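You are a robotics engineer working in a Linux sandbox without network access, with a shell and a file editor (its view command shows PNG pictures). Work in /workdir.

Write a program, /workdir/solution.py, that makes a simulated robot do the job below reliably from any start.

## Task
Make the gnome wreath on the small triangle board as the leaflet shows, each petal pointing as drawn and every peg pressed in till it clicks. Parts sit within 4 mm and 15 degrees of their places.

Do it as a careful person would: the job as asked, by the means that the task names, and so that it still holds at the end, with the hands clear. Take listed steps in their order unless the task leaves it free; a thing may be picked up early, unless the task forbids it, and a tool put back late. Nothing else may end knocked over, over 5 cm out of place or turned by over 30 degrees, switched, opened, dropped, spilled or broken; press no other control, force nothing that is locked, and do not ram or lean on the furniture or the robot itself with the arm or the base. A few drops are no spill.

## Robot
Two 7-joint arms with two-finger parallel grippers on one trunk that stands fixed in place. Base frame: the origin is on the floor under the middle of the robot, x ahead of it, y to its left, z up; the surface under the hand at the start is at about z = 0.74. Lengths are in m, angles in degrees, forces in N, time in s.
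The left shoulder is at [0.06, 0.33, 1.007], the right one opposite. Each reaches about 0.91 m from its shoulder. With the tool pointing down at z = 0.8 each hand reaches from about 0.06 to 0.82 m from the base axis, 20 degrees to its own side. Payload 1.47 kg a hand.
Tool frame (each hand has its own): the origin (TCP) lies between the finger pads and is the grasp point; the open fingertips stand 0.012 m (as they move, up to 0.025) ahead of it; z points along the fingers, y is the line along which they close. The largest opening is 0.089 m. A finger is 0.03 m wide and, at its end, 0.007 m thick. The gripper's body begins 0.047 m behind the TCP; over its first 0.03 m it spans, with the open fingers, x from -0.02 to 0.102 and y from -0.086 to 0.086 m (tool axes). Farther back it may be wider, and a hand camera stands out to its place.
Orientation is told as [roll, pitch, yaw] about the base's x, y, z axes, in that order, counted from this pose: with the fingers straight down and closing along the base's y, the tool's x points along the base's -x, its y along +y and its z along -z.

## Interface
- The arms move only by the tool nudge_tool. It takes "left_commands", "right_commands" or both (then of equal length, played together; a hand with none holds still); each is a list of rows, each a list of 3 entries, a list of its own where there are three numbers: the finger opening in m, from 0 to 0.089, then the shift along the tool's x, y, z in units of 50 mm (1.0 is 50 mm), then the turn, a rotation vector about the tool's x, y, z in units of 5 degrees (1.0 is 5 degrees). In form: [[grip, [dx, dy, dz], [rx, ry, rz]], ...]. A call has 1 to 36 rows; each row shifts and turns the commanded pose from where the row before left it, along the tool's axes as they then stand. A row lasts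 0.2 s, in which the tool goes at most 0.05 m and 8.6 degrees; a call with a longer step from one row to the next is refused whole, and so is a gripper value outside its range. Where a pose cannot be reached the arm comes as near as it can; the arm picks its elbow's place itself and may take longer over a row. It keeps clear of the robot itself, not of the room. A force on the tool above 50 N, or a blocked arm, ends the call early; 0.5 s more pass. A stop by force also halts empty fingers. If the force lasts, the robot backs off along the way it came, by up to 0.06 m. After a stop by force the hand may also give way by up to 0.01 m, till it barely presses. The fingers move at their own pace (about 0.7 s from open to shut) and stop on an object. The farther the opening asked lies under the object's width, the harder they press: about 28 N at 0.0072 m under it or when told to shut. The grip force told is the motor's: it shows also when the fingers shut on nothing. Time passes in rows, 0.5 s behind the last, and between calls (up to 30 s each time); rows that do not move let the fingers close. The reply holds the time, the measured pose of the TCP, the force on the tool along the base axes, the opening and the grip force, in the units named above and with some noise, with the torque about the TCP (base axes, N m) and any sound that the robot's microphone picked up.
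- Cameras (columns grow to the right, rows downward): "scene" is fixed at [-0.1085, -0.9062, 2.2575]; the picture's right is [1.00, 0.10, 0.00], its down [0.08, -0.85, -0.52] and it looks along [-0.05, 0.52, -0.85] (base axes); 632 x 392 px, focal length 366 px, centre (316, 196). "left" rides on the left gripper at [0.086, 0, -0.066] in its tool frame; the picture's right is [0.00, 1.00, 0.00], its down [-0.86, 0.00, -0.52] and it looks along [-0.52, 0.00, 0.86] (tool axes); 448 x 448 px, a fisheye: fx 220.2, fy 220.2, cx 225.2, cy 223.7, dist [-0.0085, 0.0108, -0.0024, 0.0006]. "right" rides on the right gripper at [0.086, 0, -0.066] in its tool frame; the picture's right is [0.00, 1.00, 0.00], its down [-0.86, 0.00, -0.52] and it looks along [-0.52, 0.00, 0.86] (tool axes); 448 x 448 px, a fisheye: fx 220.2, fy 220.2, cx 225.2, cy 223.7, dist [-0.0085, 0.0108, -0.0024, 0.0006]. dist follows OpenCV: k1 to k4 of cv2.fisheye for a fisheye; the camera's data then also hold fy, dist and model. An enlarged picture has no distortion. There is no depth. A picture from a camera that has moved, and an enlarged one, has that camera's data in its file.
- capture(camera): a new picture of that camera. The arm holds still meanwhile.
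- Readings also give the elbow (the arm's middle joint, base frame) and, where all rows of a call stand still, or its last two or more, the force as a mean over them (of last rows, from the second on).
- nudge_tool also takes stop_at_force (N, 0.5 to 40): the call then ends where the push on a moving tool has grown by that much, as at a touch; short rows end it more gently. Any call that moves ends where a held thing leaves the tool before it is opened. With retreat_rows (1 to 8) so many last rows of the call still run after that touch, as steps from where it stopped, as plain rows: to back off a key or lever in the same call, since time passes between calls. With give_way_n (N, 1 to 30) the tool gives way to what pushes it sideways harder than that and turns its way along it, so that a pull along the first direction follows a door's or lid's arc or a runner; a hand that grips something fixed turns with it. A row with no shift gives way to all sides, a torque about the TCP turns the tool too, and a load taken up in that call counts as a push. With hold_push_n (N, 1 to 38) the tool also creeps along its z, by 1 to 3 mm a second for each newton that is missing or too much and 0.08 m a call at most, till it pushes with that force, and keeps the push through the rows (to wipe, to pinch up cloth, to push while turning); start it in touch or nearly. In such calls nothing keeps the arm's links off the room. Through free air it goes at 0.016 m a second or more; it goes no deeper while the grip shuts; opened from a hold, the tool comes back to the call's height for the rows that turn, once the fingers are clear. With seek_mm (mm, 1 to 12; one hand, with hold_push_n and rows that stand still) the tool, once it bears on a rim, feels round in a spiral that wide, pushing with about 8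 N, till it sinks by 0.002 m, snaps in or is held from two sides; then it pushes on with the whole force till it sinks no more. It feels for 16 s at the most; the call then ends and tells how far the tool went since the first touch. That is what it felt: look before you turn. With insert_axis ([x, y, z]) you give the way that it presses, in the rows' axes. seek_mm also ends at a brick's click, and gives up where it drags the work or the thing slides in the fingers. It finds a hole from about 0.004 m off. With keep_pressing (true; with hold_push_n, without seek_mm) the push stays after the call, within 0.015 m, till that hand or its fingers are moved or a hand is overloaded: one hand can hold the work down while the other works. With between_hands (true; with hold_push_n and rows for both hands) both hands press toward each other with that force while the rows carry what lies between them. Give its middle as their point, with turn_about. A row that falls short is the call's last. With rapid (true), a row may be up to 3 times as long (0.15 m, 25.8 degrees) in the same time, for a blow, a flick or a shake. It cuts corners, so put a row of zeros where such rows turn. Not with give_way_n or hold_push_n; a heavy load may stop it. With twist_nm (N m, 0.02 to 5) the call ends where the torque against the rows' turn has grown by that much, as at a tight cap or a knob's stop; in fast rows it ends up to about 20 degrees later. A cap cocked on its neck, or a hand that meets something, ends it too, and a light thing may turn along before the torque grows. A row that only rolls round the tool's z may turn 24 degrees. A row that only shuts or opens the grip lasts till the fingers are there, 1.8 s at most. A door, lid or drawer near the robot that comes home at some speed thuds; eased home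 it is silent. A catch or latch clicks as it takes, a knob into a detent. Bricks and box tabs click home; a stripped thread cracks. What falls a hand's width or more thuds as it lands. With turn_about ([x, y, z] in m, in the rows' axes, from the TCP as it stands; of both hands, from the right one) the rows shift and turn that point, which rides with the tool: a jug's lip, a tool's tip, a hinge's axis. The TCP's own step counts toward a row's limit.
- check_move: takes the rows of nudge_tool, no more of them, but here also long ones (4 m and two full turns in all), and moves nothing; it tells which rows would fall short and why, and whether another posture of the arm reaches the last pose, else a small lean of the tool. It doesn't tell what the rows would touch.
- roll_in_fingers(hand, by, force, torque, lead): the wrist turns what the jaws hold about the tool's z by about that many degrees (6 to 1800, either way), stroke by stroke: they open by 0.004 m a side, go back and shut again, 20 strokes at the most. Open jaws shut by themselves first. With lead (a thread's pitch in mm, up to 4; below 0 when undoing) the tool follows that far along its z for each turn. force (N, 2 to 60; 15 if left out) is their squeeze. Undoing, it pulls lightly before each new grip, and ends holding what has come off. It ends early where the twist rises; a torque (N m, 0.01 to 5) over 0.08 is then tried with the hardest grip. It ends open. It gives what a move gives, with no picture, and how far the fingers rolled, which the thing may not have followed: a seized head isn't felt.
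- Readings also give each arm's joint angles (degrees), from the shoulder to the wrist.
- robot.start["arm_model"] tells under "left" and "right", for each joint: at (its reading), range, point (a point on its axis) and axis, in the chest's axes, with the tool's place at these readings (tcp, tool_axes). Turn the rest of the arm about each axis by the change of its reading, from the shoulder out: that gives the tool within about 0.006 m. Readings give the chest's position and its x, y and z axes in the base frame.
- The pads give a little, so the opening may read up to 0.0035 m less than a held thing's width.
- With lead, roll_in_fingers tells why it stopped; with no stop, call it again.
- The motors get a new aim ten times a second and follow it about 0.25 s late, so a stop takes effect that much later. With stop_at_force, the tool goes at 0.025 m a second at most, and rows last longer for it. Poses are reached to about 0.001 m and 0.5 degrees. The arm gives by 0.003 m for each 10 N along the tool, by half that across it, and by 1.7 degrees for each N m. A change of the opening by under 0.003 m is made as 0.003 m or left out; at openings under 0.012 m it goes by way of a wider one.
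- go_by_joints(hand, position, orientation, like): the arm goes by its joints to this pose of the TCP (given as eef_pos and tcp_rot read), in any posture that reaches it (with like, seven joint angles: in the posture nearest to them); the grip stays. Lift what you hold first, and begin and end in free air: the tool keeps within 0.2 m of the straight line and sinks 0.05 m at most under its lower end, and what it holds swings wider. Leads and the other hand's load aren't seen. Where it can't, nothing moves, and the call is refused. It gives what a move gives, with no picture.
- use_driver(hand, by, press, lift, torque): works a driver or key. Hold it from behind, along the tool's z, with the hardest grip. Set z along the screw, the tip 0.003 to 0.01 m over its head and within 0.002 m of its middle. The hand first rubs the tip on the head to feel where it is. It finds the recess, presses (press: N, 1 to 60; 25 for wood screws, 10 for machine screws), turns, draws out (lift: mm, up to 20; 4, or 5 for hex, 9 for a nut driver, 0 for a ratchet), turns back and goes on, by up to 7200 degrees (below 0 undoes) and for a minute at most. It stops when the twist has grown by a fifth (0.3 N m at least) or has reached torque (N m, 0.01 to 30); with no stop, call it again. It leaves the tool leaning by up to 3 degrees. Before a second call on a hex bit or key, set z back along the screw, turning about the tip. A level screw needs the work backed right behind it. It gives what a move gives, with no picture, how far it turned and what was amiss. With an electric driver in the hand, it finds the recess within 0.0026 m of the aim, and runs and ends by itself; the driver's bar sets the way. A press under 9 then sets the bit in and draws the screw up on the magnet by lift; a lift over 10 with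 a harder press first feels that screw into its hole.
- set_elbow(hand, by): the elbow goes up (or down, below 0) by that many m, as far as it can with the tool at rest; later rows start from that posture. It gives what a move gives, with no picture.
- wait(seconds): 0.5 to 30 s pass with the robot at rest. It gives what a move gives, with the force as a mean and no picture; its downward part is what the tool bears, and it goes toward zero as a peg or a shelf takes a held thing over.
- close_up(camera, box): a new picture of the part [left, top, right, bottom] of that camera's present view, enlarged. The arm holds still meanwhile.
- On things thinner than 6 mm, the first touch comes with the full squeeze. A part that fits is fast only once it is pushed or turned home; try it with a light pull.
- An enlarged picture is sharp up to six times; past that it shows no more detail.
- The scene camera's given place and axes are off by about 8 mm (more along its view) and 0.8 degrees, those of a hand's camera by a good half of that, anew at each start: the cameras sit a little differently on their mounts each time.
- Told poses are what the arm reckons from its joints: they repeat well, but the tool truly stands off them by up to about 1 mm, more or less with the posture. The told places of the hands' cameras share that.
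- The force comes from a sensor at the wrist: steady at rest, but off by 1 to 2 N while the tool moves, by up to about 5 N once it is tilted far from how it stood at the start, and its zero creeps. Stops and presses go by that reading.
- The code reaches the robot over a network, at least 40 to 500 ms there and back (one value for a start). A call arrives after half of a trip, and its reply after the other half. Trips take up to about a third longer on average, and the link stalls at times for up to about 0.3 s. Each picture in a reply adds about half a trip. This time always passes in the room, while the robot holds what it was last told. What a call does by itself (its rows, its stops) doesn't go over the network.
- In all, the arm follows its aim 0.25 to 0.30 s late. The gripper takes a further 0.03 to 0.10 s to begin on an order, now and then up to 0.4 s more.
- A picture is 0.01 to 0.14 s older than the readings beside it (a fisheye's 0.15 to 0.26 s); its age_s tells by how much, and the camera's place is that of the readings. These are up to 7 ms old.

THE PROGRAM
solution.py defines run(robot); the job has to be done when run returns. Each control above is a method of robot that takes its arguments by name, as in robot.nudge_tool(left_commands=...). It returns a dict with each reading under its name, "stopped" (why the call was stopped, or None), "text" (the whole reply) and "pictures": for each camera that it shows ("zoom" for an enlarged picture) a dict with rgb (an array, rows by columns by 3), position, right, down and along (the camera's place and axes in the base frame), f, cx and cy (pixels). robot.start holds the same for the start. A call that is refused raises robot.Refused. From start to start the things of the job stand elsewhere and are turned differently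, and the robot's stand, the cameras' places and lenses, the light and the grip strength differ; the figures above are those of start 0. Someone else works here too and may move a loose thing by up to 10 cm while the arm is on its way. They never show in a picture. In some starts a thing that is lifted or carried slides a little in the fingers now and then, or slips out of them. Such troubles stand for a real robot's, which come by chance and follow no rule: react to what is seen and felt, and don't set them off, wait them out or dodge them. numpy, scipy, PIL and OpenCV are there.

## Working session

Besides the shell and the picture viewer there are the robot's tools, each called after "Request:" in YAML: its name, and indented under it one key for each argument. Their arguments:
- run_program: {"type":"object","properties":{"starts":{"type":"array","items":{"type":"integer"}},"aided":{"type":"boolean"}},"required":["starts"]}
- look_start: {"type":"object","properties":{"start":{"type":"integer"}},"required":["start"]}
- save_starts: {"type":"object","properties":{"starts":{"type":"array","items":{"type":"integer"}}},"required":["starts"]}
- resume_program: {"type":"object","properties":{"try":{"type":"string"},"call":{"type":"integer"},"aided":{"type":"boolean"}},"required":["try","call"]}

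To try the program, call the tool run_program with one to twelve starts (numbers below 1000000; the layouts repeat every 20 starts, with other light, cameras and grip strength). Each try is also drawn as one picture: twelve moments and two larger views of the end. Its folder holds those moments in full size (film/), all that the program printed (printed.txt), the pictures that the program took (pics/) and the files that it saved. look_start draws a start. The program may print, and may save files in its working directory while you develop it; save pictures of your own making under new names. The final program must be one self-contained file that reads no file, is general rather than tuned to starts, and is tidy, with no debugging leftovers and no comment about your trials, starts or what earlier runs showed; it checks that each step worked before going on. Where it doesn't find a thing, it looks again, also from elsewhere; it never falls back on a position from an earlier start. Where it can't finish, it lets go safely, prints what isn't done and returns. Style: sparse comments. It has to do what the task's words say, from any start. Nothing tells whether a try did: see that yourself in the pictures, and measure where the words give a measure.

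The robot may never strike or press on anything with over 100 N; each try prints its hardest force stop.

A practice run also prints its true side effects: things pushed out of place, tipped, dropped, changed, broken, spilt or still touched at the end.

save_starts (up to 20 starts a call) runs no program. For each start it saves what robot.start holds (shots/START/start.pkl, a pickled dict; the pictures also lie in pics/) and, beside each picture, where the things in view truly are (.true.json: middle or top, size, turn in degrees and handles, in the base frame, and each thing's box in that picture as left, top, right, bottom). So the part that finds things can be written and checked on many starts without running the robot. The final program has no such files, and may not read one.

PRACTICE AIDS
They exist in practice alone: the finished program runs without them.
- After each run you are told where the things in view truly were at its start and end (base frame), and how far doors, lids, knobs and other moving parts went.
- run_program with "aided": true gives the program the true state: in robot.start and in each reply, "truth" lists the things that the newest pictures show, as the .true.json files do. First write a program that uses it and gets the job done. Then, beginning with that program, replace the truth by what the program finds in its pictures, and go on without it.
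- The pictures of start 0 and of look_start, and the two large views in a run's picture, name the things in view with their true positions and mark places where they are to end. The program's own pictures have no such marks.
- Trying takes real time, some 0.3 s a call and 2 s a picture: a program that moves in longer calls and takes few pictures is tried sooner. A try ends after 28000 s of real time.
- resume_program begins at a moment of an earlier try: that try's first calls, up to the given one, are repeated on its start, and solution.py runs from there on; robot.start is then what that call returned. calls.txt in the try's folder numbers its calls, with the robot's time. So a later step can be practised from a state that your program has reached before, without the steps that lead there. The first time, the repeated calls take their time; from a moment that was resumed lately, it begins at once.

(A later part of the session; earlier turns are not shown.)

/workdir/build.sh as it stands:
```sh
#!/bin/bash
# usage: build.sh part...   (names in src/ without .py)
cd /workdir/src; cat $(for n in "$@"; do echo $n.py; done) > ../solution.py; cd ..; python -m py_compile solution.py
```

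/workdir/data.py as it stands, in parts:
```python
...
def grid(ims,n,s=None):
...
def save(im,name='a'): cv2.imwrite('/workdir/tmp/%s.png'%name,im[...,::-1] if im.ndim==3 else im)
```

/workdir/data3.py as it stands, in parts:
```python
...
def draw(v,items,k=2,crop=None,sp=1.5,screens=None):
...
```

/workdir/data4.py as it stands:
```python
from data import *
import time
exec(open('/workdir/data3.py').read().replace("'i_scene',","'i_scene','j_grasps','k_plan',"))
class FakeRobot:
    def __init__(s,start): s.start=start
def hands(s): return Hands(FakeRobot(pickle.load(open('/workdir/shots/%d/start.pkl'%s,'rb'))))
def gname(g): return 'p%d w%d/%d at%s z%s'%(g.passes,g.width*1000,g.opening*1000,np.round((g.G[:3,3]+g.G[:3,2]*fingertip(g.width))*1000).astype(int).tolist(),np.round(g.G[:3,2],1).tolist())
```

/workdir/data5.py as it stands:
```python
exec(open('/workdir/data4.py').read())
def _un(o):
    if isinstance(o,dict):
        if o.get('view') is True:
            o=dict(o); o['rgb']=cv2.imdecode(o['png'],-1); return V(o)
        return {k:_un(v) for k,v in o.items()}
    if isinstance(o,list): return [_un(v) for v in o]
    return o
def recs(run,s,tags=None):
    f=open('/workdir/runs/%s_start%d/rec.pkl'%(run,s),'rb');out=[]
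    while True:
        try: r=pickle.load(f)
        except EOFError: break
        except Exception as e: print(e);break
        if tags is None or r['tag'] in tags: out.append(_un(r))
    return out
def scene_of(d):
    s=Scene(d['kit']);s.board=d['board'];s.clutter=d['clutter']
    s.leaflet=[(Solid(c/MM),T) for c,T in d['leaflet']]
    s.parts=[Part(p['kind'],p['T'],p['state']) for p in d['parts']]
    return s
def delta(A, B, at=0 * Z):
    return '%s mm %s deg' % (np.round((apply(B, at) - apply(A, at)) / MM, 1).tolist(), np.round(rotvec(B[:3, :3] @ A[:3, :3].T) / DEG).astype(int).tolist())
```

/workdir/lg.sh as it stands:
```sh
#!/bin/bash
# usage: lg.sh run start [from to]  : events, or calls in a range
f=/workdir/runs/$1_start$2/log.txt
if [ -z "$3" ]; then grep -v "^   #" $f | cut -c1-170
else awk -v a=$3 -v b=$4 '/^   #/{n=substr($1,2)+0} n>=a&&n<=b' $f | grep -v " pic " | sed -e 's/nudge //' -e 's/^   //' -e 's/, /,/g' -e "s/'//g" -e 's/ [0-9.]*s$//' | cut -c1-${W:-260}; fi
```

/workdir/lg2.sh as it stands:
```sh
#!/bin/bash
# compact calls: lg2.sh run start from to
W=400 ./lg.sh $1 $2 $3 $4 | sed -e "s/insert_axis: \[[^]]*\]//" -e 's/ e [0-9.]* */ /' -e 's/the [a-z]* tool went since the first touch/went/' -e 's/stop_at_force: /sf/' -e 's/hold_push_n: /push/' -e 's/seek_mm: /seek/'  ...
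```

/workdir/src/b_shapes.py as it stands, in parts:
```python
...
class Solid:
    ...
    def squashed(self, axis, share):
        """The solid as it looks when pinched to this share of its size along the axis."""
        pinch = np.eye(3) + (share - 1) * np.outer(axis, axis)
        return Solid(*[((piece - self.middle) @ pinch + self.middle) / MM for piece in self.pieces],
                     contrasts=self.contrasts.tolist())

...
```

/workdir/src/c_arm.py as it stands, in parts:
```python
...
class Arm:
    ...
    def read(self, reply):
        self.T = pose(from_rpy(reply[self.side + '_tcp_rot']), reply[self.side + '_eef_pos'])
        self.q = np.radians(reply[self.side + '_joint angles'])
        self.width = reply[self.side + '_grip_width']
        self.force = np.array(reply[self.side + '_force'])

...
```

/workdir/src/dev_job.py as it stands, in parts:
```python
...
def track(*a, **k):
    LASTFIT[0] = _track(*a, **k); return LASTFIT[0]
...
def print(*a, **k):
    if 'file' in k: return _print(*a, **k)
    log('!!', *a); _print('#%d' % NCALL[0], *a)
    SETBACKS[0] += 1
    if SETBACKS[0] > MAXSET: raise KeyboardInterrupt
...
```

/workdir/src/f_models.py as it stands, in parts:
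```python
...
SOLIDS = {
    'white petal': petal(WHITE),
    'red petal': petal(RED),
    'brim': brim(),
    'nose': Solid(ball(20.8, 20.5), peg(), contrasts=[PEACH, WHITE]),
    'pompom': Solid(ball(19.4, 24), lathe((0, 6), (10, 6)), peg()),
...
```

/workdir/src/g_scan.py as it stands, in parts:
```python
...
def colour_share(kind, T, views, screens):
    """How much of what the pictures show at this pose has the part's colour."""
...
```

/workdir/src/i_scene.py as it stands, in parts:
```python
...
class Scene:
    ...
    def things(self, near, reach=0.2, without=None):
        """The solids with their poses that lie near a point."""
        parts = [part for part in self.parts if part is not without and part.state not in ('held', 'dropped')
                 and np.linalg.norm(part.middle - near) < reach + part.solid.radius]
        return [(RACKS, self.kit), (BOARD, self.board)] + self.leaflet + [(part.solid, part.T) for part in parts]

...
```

```bash
cd /workdir && ./lg2.sh 017 18 364 370 | cut -c1-150; ./lg.sh 017 1 | grep -v "^LAST" | sed -n '2,32p' | cut -c1-125;  ./lg2.sh 017 4 268 268 | cut -c1-20; grep "#268 " runs/017_start4/log.txt | cut -c200-420
```

```text
#364 723.7 r 23  [.3785,-.1578,1.1146] [-35.3,-42.2,110.4] F [1.4,2.1,1.3] w.022  
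#365 725.8 r 6  [.4231,-.0637,1.0368] [-35.7,-42.5,110.9] F [1.2,2.0,1.3] w.022  
#366 728.1 r 8 {sf8} [.4384,-.0361,1.0128] [-35.7,-42.6,110.9] F [1.2,2.4,1.0] w.022  
#367 729.6 r 3  [.4383,-.0361,1.0128] [-35.8,-42.5,110.9] F [1.1,2.3,.9] w.0  
#368 731.1 r 3  [.4383,-.0361,1.0128] [-35.8,-42.5,110.9] F [1.1,2.4,.9] w.022  
#369 733.2 r 7  [.378,-.1581,1.1156] [-35.8,-42.5,110.9] F [1.2,2.5,1.4] w.022  
#370 738.5 r 23  [.3601,-.5403,1.0504] [.2,.0,-89.8] F [.4,1.9,.1] w.022  
!! the fingers didnt close on the red petal as meant; trying again
=== FILL brim [0.0, 0.0, 0.0]
EXAMINE brim [0.678 0.283 0.762] True [-0.2, -0.3, -0.1] mm [1, 1, 0] deg
PICK brim loose [0.678 0.283 0.762] left p1 w35/51 at[0, 7, 18] z[0.0, 1.0, 0.0] tilt 7 skew 0
INSPECT 0.62 w20.4 [0.7, 0.0, -0.4] mm [0, 0, 0] deg
HANDOVER from left p0 w31/47 at[-35, 0, 11] z[0.0, 0.0, -1.0] tilts 44 44
INSPECT 0.51 w19.7 [-0.1, -0.1, 4.6] mm [0, 0, 0] deg
PRESS right tilt 0 goal [ 0.4555 -0.0027  0.8   ]
BOARD 0.84 [1.5, -0.8, -0.0] mm [0, 0, 0] deg
=== FILL nose [0.0, -43.0, 0.0]
EXAMINE nose [0.426 0.218 0.769] True [0.1, 0.4, -0.5] mm [1, 2, 0] deg
PICK nose loose [0.426 0.218 0.769] left p1 w41/57 at[3, -10, 20] z[0.3, -1.0, -0.0] tilt 3 skew 0
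INSPECT 0.76 w24.5 [1.2, -0.7, 0.5] mm [1, 2, -5] deg
HANDOVER from left p0 w41/57 at[0, 2, 15] z[0.0, 0.3, -1.0] tilts 56 56
LOOKFOR nose [ 0.429 -0.016  0.76 ] 0
STOCK 17 20 [] [ 0.4913 -0.0035  0.7618] [('white petal', [0.52, 0.5, 0.77]), ('white petal', [0.6, 0.47, 0.76]), ('white pet
EXAMINE nose [ 0.429 -0.016  0.76 ] False [0.0, 0.0, 0.0] mm [0, 0, 0] deg
EXAMINE nose [0.382 0.143 0.765] True [0.5, 0.7, -1.3] mm [0, -1, 0] deg
PICK nose loose [0.382 0.143 0.765] left p1 w41/57 at[-7, 4, 16] z[-0.7, 0.4, -0.5] tilt 12 skew 0
INSPECT 0.70 w24.5 [0.4, -1.9, -0.1] mm [2, 0, 2] deg
HANDOVER from left p1 w41/57 at[2, 2, 30] z[0.2, 0.2, 1.0] tilts 61 61
!! the right hand met something on its way in; trying again
INSPECT 0.75 w24.5 [-1.3, -0.0, -1.4] mm [0, -3, 0] deg
HANDOVER from left p1 w41/57 at[-1, -1, 26] z[-0.2, -0.1, 1.0] tilts 55 55
INSPECT 0.69 w24.5 [-4.0, -0.4, 2.0] mm [-1, 1, -4] deg
HANDOVER from right p0 w41/57 at[0, 0, 11] z[0.0, 0.0, -1.0] tilts 83 83
INSPECT 0.73 w24.7 [-0.6, -0.0, 1.0] mm [0, -1, 0] deg
PRESS left tilt 0 goal [ 0.4914 -0.0473  0.7972]
BOARD 0.83 [-1.8, 1.1, -0.0] mm [0, 0, 0] deg
=== FILL red petal [23.0, 75.0, 0.0]
PICK red petal racked [0.429 0.371 0.782] left p0 w17/33 at[-5, 0, 6] z[0.0, 0.0, -1.0] tilt 0 skew 0
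INSPECT 0.68 w14.9 [1.0, -0.0, -0.7] mm [0, 2, 0] deg
#268 502.0 r 9 {sf8}
he force on the tool changed by as much as was asked (hand on the other arm); the commanded pose now lies on the row's line, as far along as the tool got"} STOP stopped in row 8 (right hand): the force on the tool changed
```

View /workdir/runs/017_start4/film.png

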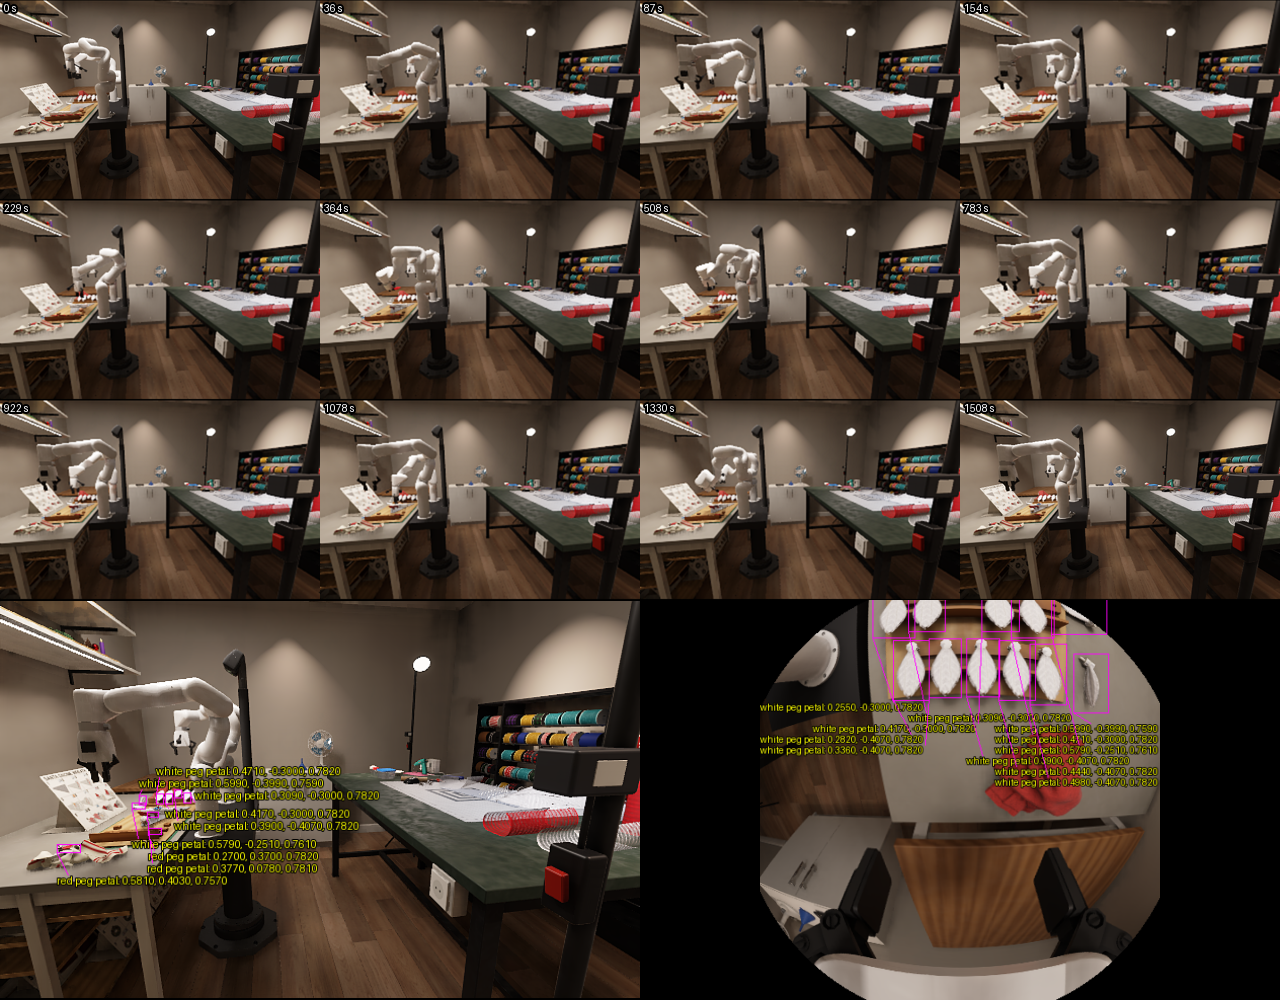

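```bash
cd /workdir && export OMP_NUM_THREADS=1 OPENBLAS_NUM_THREADS=1 && cat > t3.py <<'EOF'
exec(open('data5.py').read())
ims=[]
R=recs('017',4,['lookfor','examine'])
R=[r for r in R if r['call']>330]
print([(r['tag'][0],r['call']) for r in R])
for r in (R[2],R[-5]):
    sc=scene_of(r['scene'])
    for v in r['views'][::2]:
        ims.append(draw(v,[(p.solid,p.T) for p in sc.parts if p.state=='loose'],k=2,sp=3))
R=recs('017',12,['lookfor'])
r=R[0];sc=scene_of(r['scene'])
for v in r['views'][::2]:
    ims.append(draw(v,[(p.solid,p.T,(0,255,0) if p.state=='loose' else (0,0,255)) for p in sc.parts if p.state!='racked'],k=2,sp=3))
save(grid(ims,3,480))
EOF
timeout 200 python t3.py
```

```text
[('l', 341), ('e', 341), ('l', 363), ('e', 363), ('l', 374), ('l', 385), ('l', 396), ('l', 407), ('l', 429), ('e', 429), ('l', 440), ('l', 462), ('e', 462), ('l', 473), ('l', 495), ('e', 495), ('l', 506), ('e', 517), ('l', 585), ('e', 585), ('e', 598), ('e', 669)]
```

View /workdir/tmp/a.png

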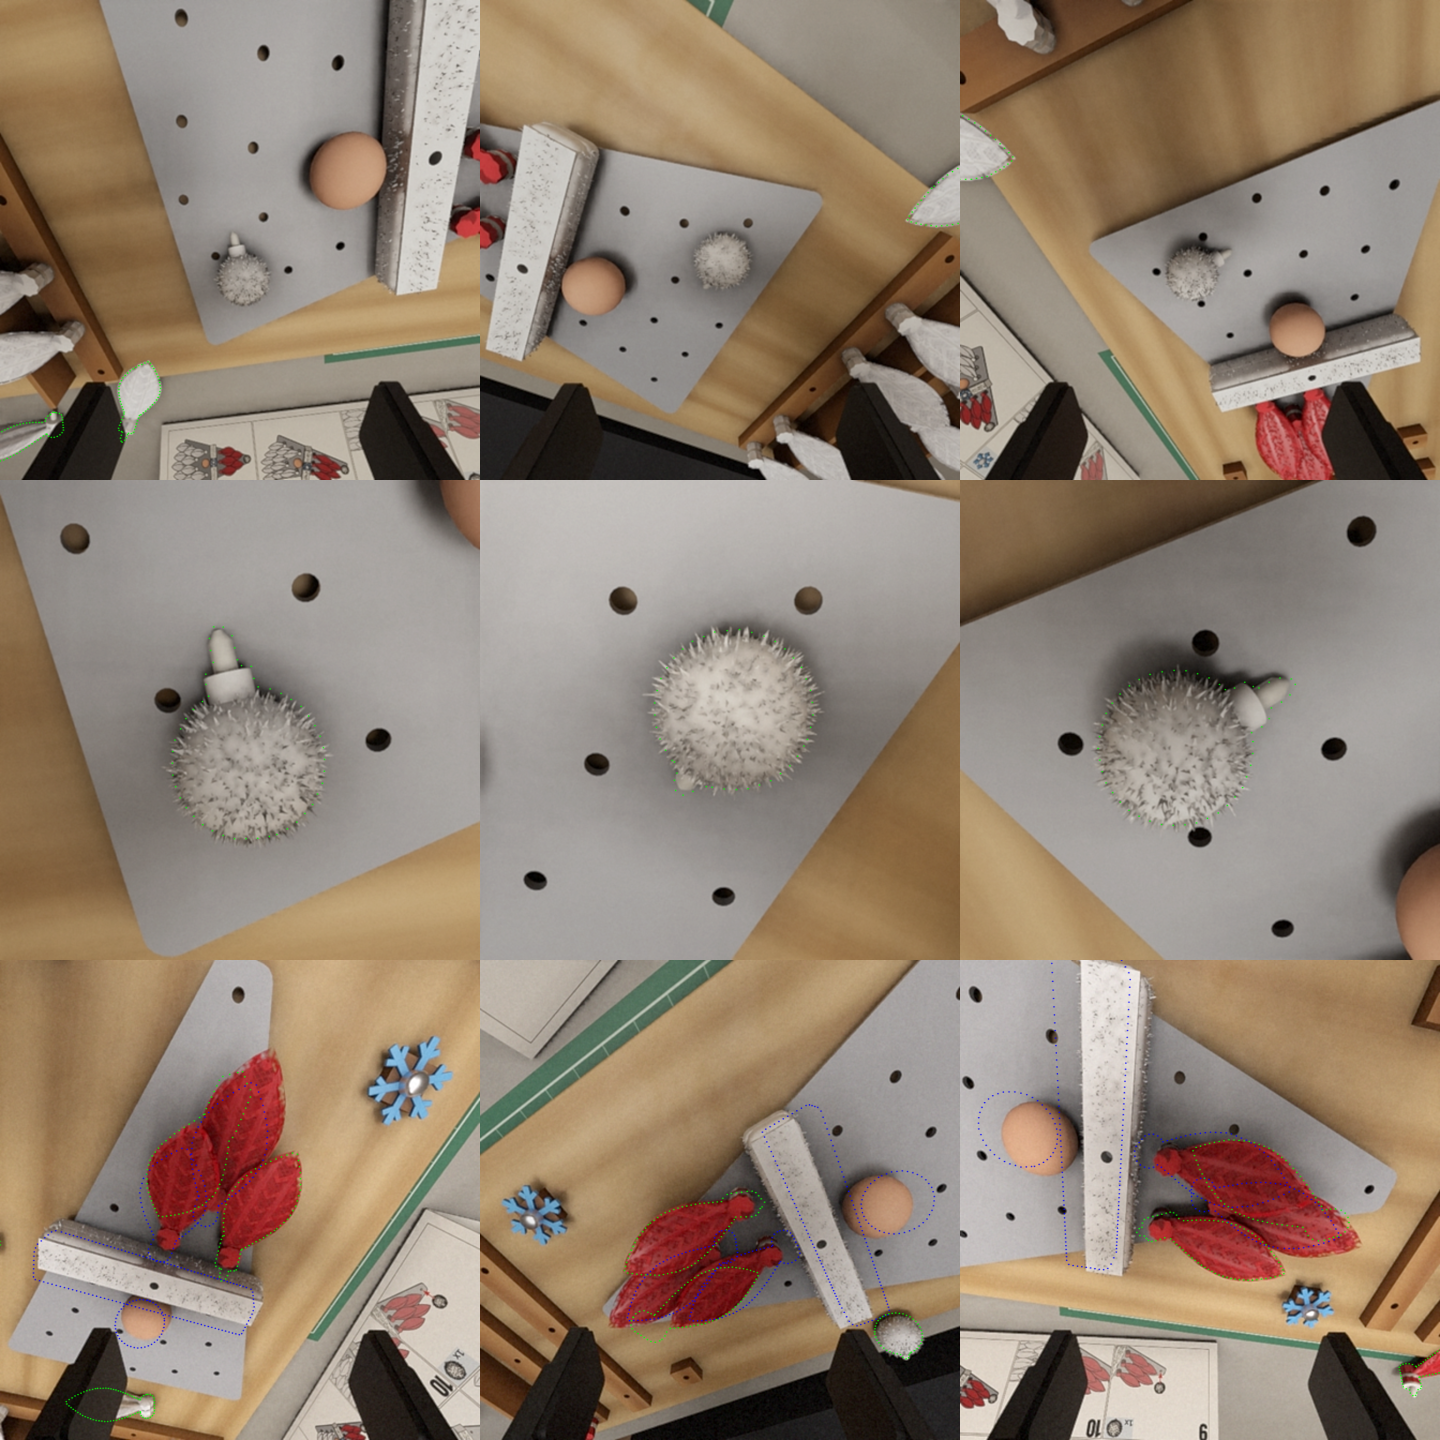

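```bash
cd /workdir && export OMP_NUM_THREADS=1 OPENBLAS_NUM_THREADS=1 && cat > t3.py <<'EOF'
exec(open('data5.py').read())
ims=[]
r=recs('017',18,['inspect'])[-2];r2=[r for r in recs('017',12,['inspect']) if r['grasp']['width']<.012]
for r in [r]+r2[:2]:
    G=r['grasp']['G'];S=SOLIDS[r['kind']]
    for v in r['views']:
        ims.append(draw(v,[(S.squashed(G[:3,1],np.clip(r['width']/r['grasp']['width'],.7,1)),r['fit']),(S,r['fit'],(0,0,255))],k=3,sp=2,crop=.06))
save(grid(ims,3,440))
R=[r for r in recs('017',4,['lookfor','examine']) if 350<r['call']<520]
T=scene_of(R[-1]['scene']).parts[-1].T
for r in R[::2]:
    sc=scene_of(r['scene']);sc.parts=[p for p in sc.parts if p.kind!='pompom']
    th=sc.things(T[:3,3]);f=track(SOLIDS['pompom'],T,r['views'],th)
    print(r['tag'],'%.2f %.2f'%(f.score,colour_share('pompom',f.T,r['views'],th)),int(r['views'][0].f),end=' | ')
EOF
timeout 200 python t3.py
```

```text
lookfor 0.26 1.00 269 | lookfor 0.33 1.00 417 | lookfor 0.31 1.00 419 | lookfor 0.22 1.00 270 | lookfor 0.31 1.00 403 | examine 0.25 1.00 270 | lookfor 0.24 1.00 269 | lookfor 0.32 1.00 400 | 
```

View /workdir/tmp/a.png

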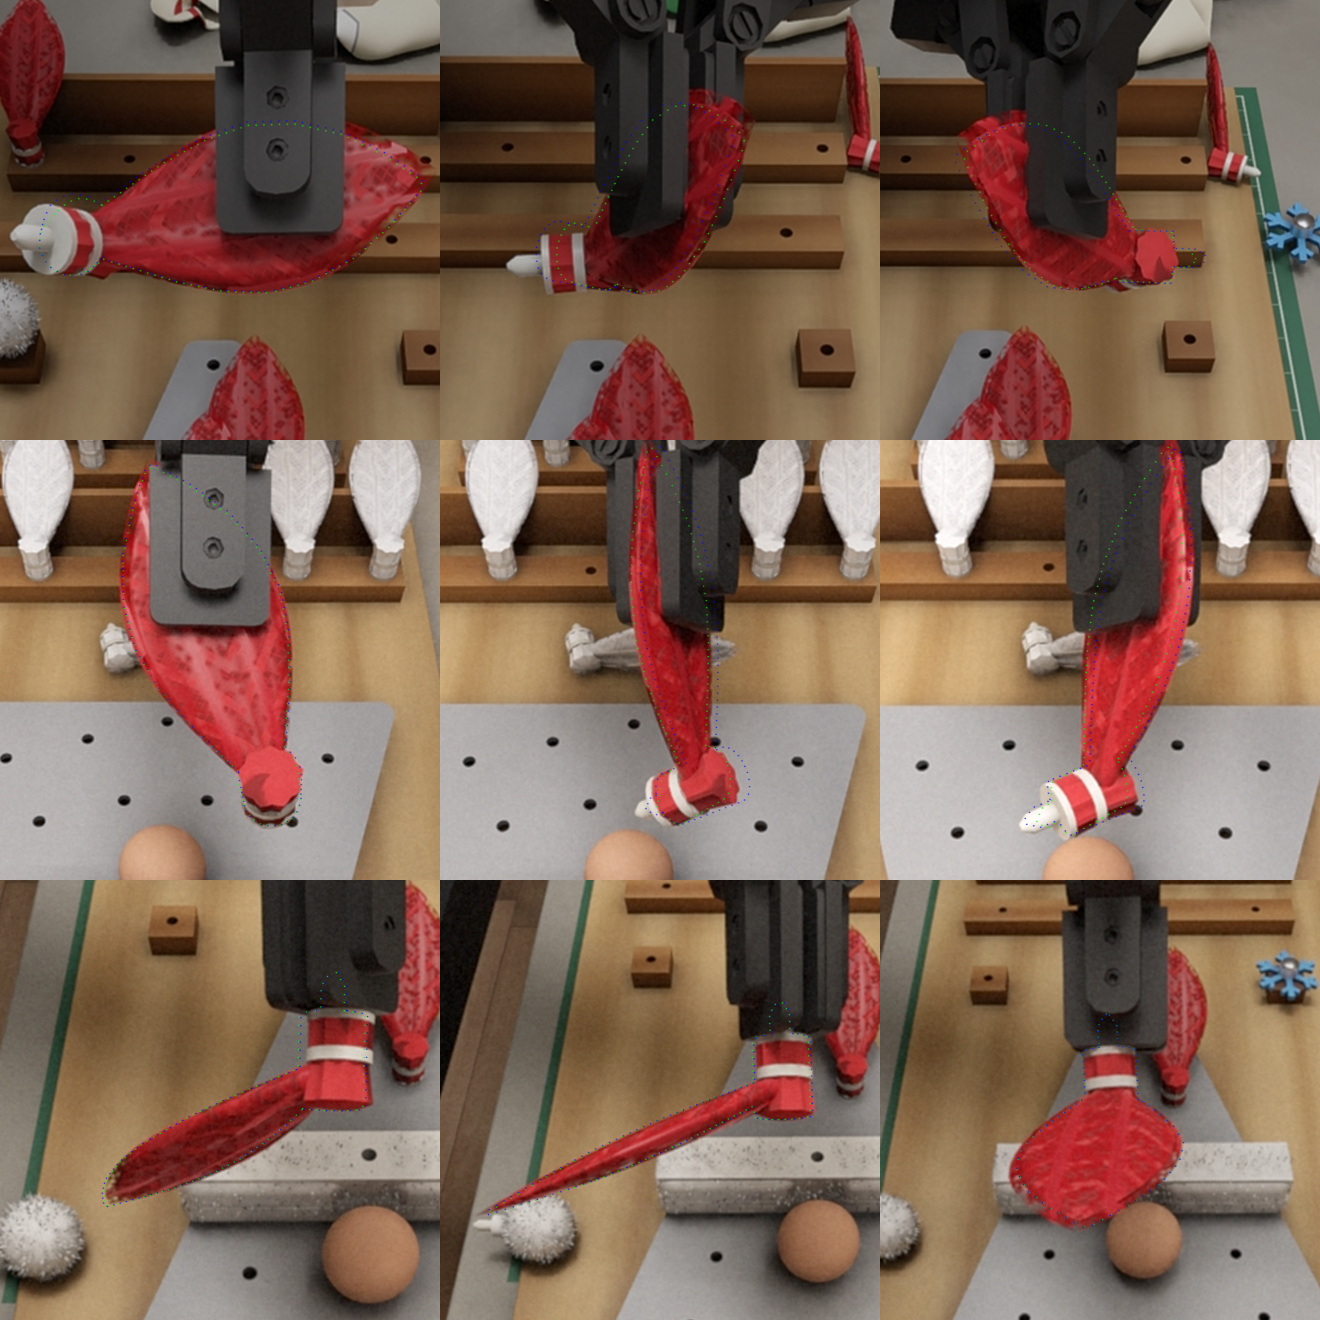

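```bash
cd /workdir && wc -l src/*.py && cat mk.sh && cat src/a_core.py src/b_shapes.py
```

```text
  105 src/a_core.py
  121 src/b_shapes.py
  228 src/c_arm.py
  108 src/d_camera.py
   31 src/dev_collect.py
   47 src/dev_collect2.py
   16 src/dev_collect3.py
   41 src/dev_ho.py
   68 src/dev_job.py
   32 src/dev_log.py
    3 src/dev_special.py
    3 src/dev_tab.py
   79 src/e_track.py
  112 src/f_models.py
  139 src/g_scan.py
   71 src/h_setup.py
  179 src/i_scene.py
   81 src/j_grasps.py
  166 src/k_plan.py
  348 src/l_job.py
 1978 total
./build.sh a_core b_shapes c_arm d_camera e_track f_models g_scan h_setup i_scene j_grasps k_plan l_job "$@"
"""Builds the gnome wreath: finds the kit and its parts with the hand cameras, plans grasps and
hand-overs against a model of the table, and presses each peg in until it clicks."""
from collections import namedtuple
from functools import cached_property, lru_cache

import cv2
import numpy as np
from scipy import ndimage
from scipy.optimize import least_squares
from scipy.sparse import coo_matrix
from scipy.sparse.csgraph import connected_components
from scipy.spatial import ConvexHull, cKDTree
from scipy.spatial.transform import Rotation

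MM = 0.001
DEG = np.pi / 180
X, Y, Z = np.eye(3)


# ---------------------------------------------------------------- geometry

def unit(v):
    return v / (np.linalg.norm(v, axis=-1, keepdims=True) + 1e-12)


def rot(v):
    return cv2.Rodrigues(np.asarray(v, float))[0]


def rotvec(R):
    return cv2.Rodrigues(np.ascontiguousarray(R[:3, :3]))[0].ravel()


def pose(R=None, p=(0, 0, 0)):
    T = np.eye(4)
    T[:3, 3] = p
    if R is not None:
        T[:3, :3] = R
    return T


def shift(p):
    return pose(None, p)


def twist(v):
    """Pose from a shift and a rotation vector."""
    return pose(rot(v[3:6]), v[:3])


def inv(T):
    return pose(T[:3, :3].T, -T[:3, :3].T @ T[:3, 3])


def apply(T, points):
    return np.asarray(points) @ T[:3, :3].T + T[:3, 3]


def blend(A, B, share):
    step = inv(A) @ B
    return A @ twist(share * np.r_[step[:3, 3], rotvec(step)])


def between(a, b):
    """The smallest rotation vector that turns direction a into b."""
    axis = np.cross(a, b)
    if np.linalg.norm(axis) < 1e-9:
        axis = np.cross(a, X if abs(a[0]) < 0.9 else Y)
    return unit(axis) * np.arccos(np.clip(a @ b, -1, 1))


def angle(a, b):
    return np.arccos(np.clip(unit(a) @ unit(b), -1, 1))


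def wrap(a):
    return (a + np.pi) % (2 * np.pi) - np.pi


def heading(yaw):
    return np.array([np.cos(yaw), np.sin(yaw), 0.0])


TOOL_DOWN = np.diag([-1.0, 1.0, -1.0])


def tool_rotation(yaw, lean=(0, 0, 0)):
    return rot(lean) @ rot(Z * yaw) @ TOOL_DOWN


def yaw_and_lean(R):
    lean = between(-Z, R[:3, 2])
    flat = rot(-lean) @ R[:3, :3] @ TOOL_DOWN
    return np.arctan2(flat[1, 0], flat[0, 0]), lean


def from_rpy(rpy):
    r, p, y = np.radians(rpy)
    return rot(Z * y) @ rot(Y * p) @ rot(X * r) @ TOOL_DOWN


def to_rpy(R):
    M = R[:3, :3] @ TOOL_DOWN
    return np.degrees([np.arctan2(M[2, 1], M[2, 2]), -np.arcsin(np.clip(M[2, 0], -1, 1)),
                       np.arctan2(M[1, 0], M[0, 0])]).tolist()


# ---------------------------------------------------------------- shapes

def across(axis):
    u = unit(np.cross(axis, X if abs(axis[0]) < 0.9 else Y))
    return u, np.cross(axis, u)


def directions(count):
    """Unit vectors spread evenly over the sphere."""
    z = 1 - (2 * np.arange(count) + 1) / count
    turn = np.arange(count) * np.pi * (3 - np.sqrt(5))
    return np.c_[np.sqrt(1 - z * z) * np.cos(turn), np.sqrt(1 - z * z) * np.sin(turn), z]


def thin_out(points, spacing):
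    return points[np.unique(np.round(points / spacing), axis=0, return_index=True)[1]]


def box(xs, ys, zs):
    return np.array([(x, y, z) for x in xs for y in ys for z in zs], float)


def lathe(*rings, sides=16, at=(0, 0)):
    """Corners of a body of revolution about z, from (height, radius) pairs."""
    turn = np.arange(sides) * 2 * np.pi / sides
    return np.vstack([np.c_[at[0] + r * np.cos(turn), at[1] + r * np.sin(turn), np.full(sides, z)] for z, r in rings])


# How each colour stands out from the wood and the table, in the tones of View.tones.
WHITE, RED, BLUE, PEACH = (0.45, -1.0, -1.7), (0.0, 1.5, -0.5), (0.0, -1.2, -1.0), (0.0, 2.0, -2.0)


class Solid:
    """A union of convex pieces, each given by its corners in millimetres."""

    def __init__(self, *pieces, contrasts=None):
        self.contrasts = np.array(contrasts or [WHITE] * len(pieces))
        self.hulls = [ConvexHull(piece * MM) for piece in pieces]
        self.pieces = [hull.points[hull.vertices] for hull in self.hulls]
        self.corners = np.vstack(self.pieces)
        self.middle = (self.corners.min(0) + self.corners.max(0)) / 2
        self.radius = np.linalg.norm(self.corners - self.middle, axis=1).max()
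        planes = [np.unique(hull.equations.round(7), axis=0) for hull in self.hulls]
        ends = np.cumsum([len(p) for p in planes])
        self.spans = [slice(end - len(p), end) for p, end in zip(planes, ends)]
        self.normals, self.offsets = np.split(np.vstack(planes).astype(np.float32), [3], axis=1)

    def most(self, values):
        """The greatest of each piece's values, given one row of them for each plane."""
        return np.array([values[span].max(0) for span in self.spans])

    def distance(self, points):
        """How far the points lie outside, at least; below zero inside."""
        return self.most(self.normals @ np.float32(points.T) + self.offsets).min(0)

    def entry(self, eye, points):
        """Where the rays from the eye enter, as a share of the way to the points."""
        closing = self.normals @ np.float32((points - eye).T)
        share = -(self.normals @ np.float32(eye[:, None]) + self.offsets) / np.where(closing == 0, 1e-12, closing)
        enters = self.most(np.where(closing < 0, share, 0))
        leaves = -self.most(np.where(closing < 0, -np.inf, -share))
        return np.where((enters < leaves) & (enters > 0), enters, np.inf).min(0)

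    def outline(self, eye, spacing):
        """Points of the silhouette seen from the eye, their outward normals and their contrasts."""
        axis = unit(self.middle - eye)
        plane = np.array(across(axis)).T
        points, normals = [], []
        for corners in self.pieces:
            flat = (corners - eye) @ plane / ((corners - eye) @ axis)[:, None]
            order = cv2.convexHull(flat.astype(np.float32), returnPoints=False)[:, 0]
            sides = np.roll(corners[order], -1, 0) - corners[order]
            lengths = np.linalg.norm(np.cross(sides, axis), axis=1)
            marks = np.arange(min(spacing, lengths.sum()) / 2, lengths.sum(), spacing)
            k = np.searchsorted(np.cumsum(lengths), marks)
            points.append(corners[order][k] + sides[k] * (1 - (np.cumsum(lengths)[k] - marks) / lengths[k])[:, None])
            normals.append(unit(np.cross(sides[k], points[-1] - eye)))
        contrasts = np.repeat(self.contrasts, [len(p) for p in points], axis=0)
        points, normals = np.vstack(points), np.vstack(normals)
        free = np.isinf(self.entry(eye, points + 0.6 * MM * normals))
        return points[free], normals[free], contrasts[free]

    def squashed(self, axis, share):
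        """The solid as it looks when pinched to this share of its size along the axis."""
        pinch = np.eye(3) + (share - 1) * np.outer(axis, axis)
        return Solid(*[((piece - self.middle) @ pinch + self.middle) / MM for piece in self.pieces],
                     contrasts=self.contrasts.tolist())

    @cached_property
    def skin(self):
        """Points all over the surface."""
        corners = np.vstack([hull.points[hull.simplices] for hull in self.hulls])
        areas = np.linalg.norm(np.cross(corners[:, 1] - corners[:, 0], corners[:, 2] - corners[:, 0]), axis=1) / 2
        chance = np.random.default_rng(0)
        picks = chance.choice(len(areas), int(areas.sum() / (1.5 * MM) ** 2), p=areas / areas.sum())
        points = np.einsum('ij,ijk->ik', chance.dirichlet([0.7] * 3, len(picks)), corners[picks])
        points = thin_out(np.vstack([self.corners, points]), 3 * MM)
        return points[self.distance(points) > -0.5 * MM]


def fingertip(width):
    """How far the fingertips stand ahead of the TCP at this opening."""
    return np.sqrt(0.055 ** 2 - (width / 2 - 0.0078) ** 2) - 0.030


@lru_cache(maxsize=None)
def gripper_at(millimetres):
    w, tip = millimetres / 2, fingertip(millimetres * MM) / MM
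    finger = [box((-16, 16), (w, w + 7.5), (tip - 40, tip)),
              box((-9, 9), (w, w + 14.5), (tip - 40, tip - 9)),
              np.vstack([box((-16, 16), (w + 4, w + 20), (tip - 53, tip - 39)),
                         box((-16, 16), (4, 58 + 0.63 * w), (-62, -42))])]
    return Solid(*finger, *[piece * [1, -1, 1] for piece in finger],
                 box((-21, 21), (-46, 46), (-130, -47)), box((0, 112), (-32, 32), (-110, -58)),
                 box((-59, -20), (-20, 20), (-126, -84)), box((-45, 45), (-48, 48), (-300, -105)))


def gripper(width):
    return gripper_at(int(round(width / MM)))
```

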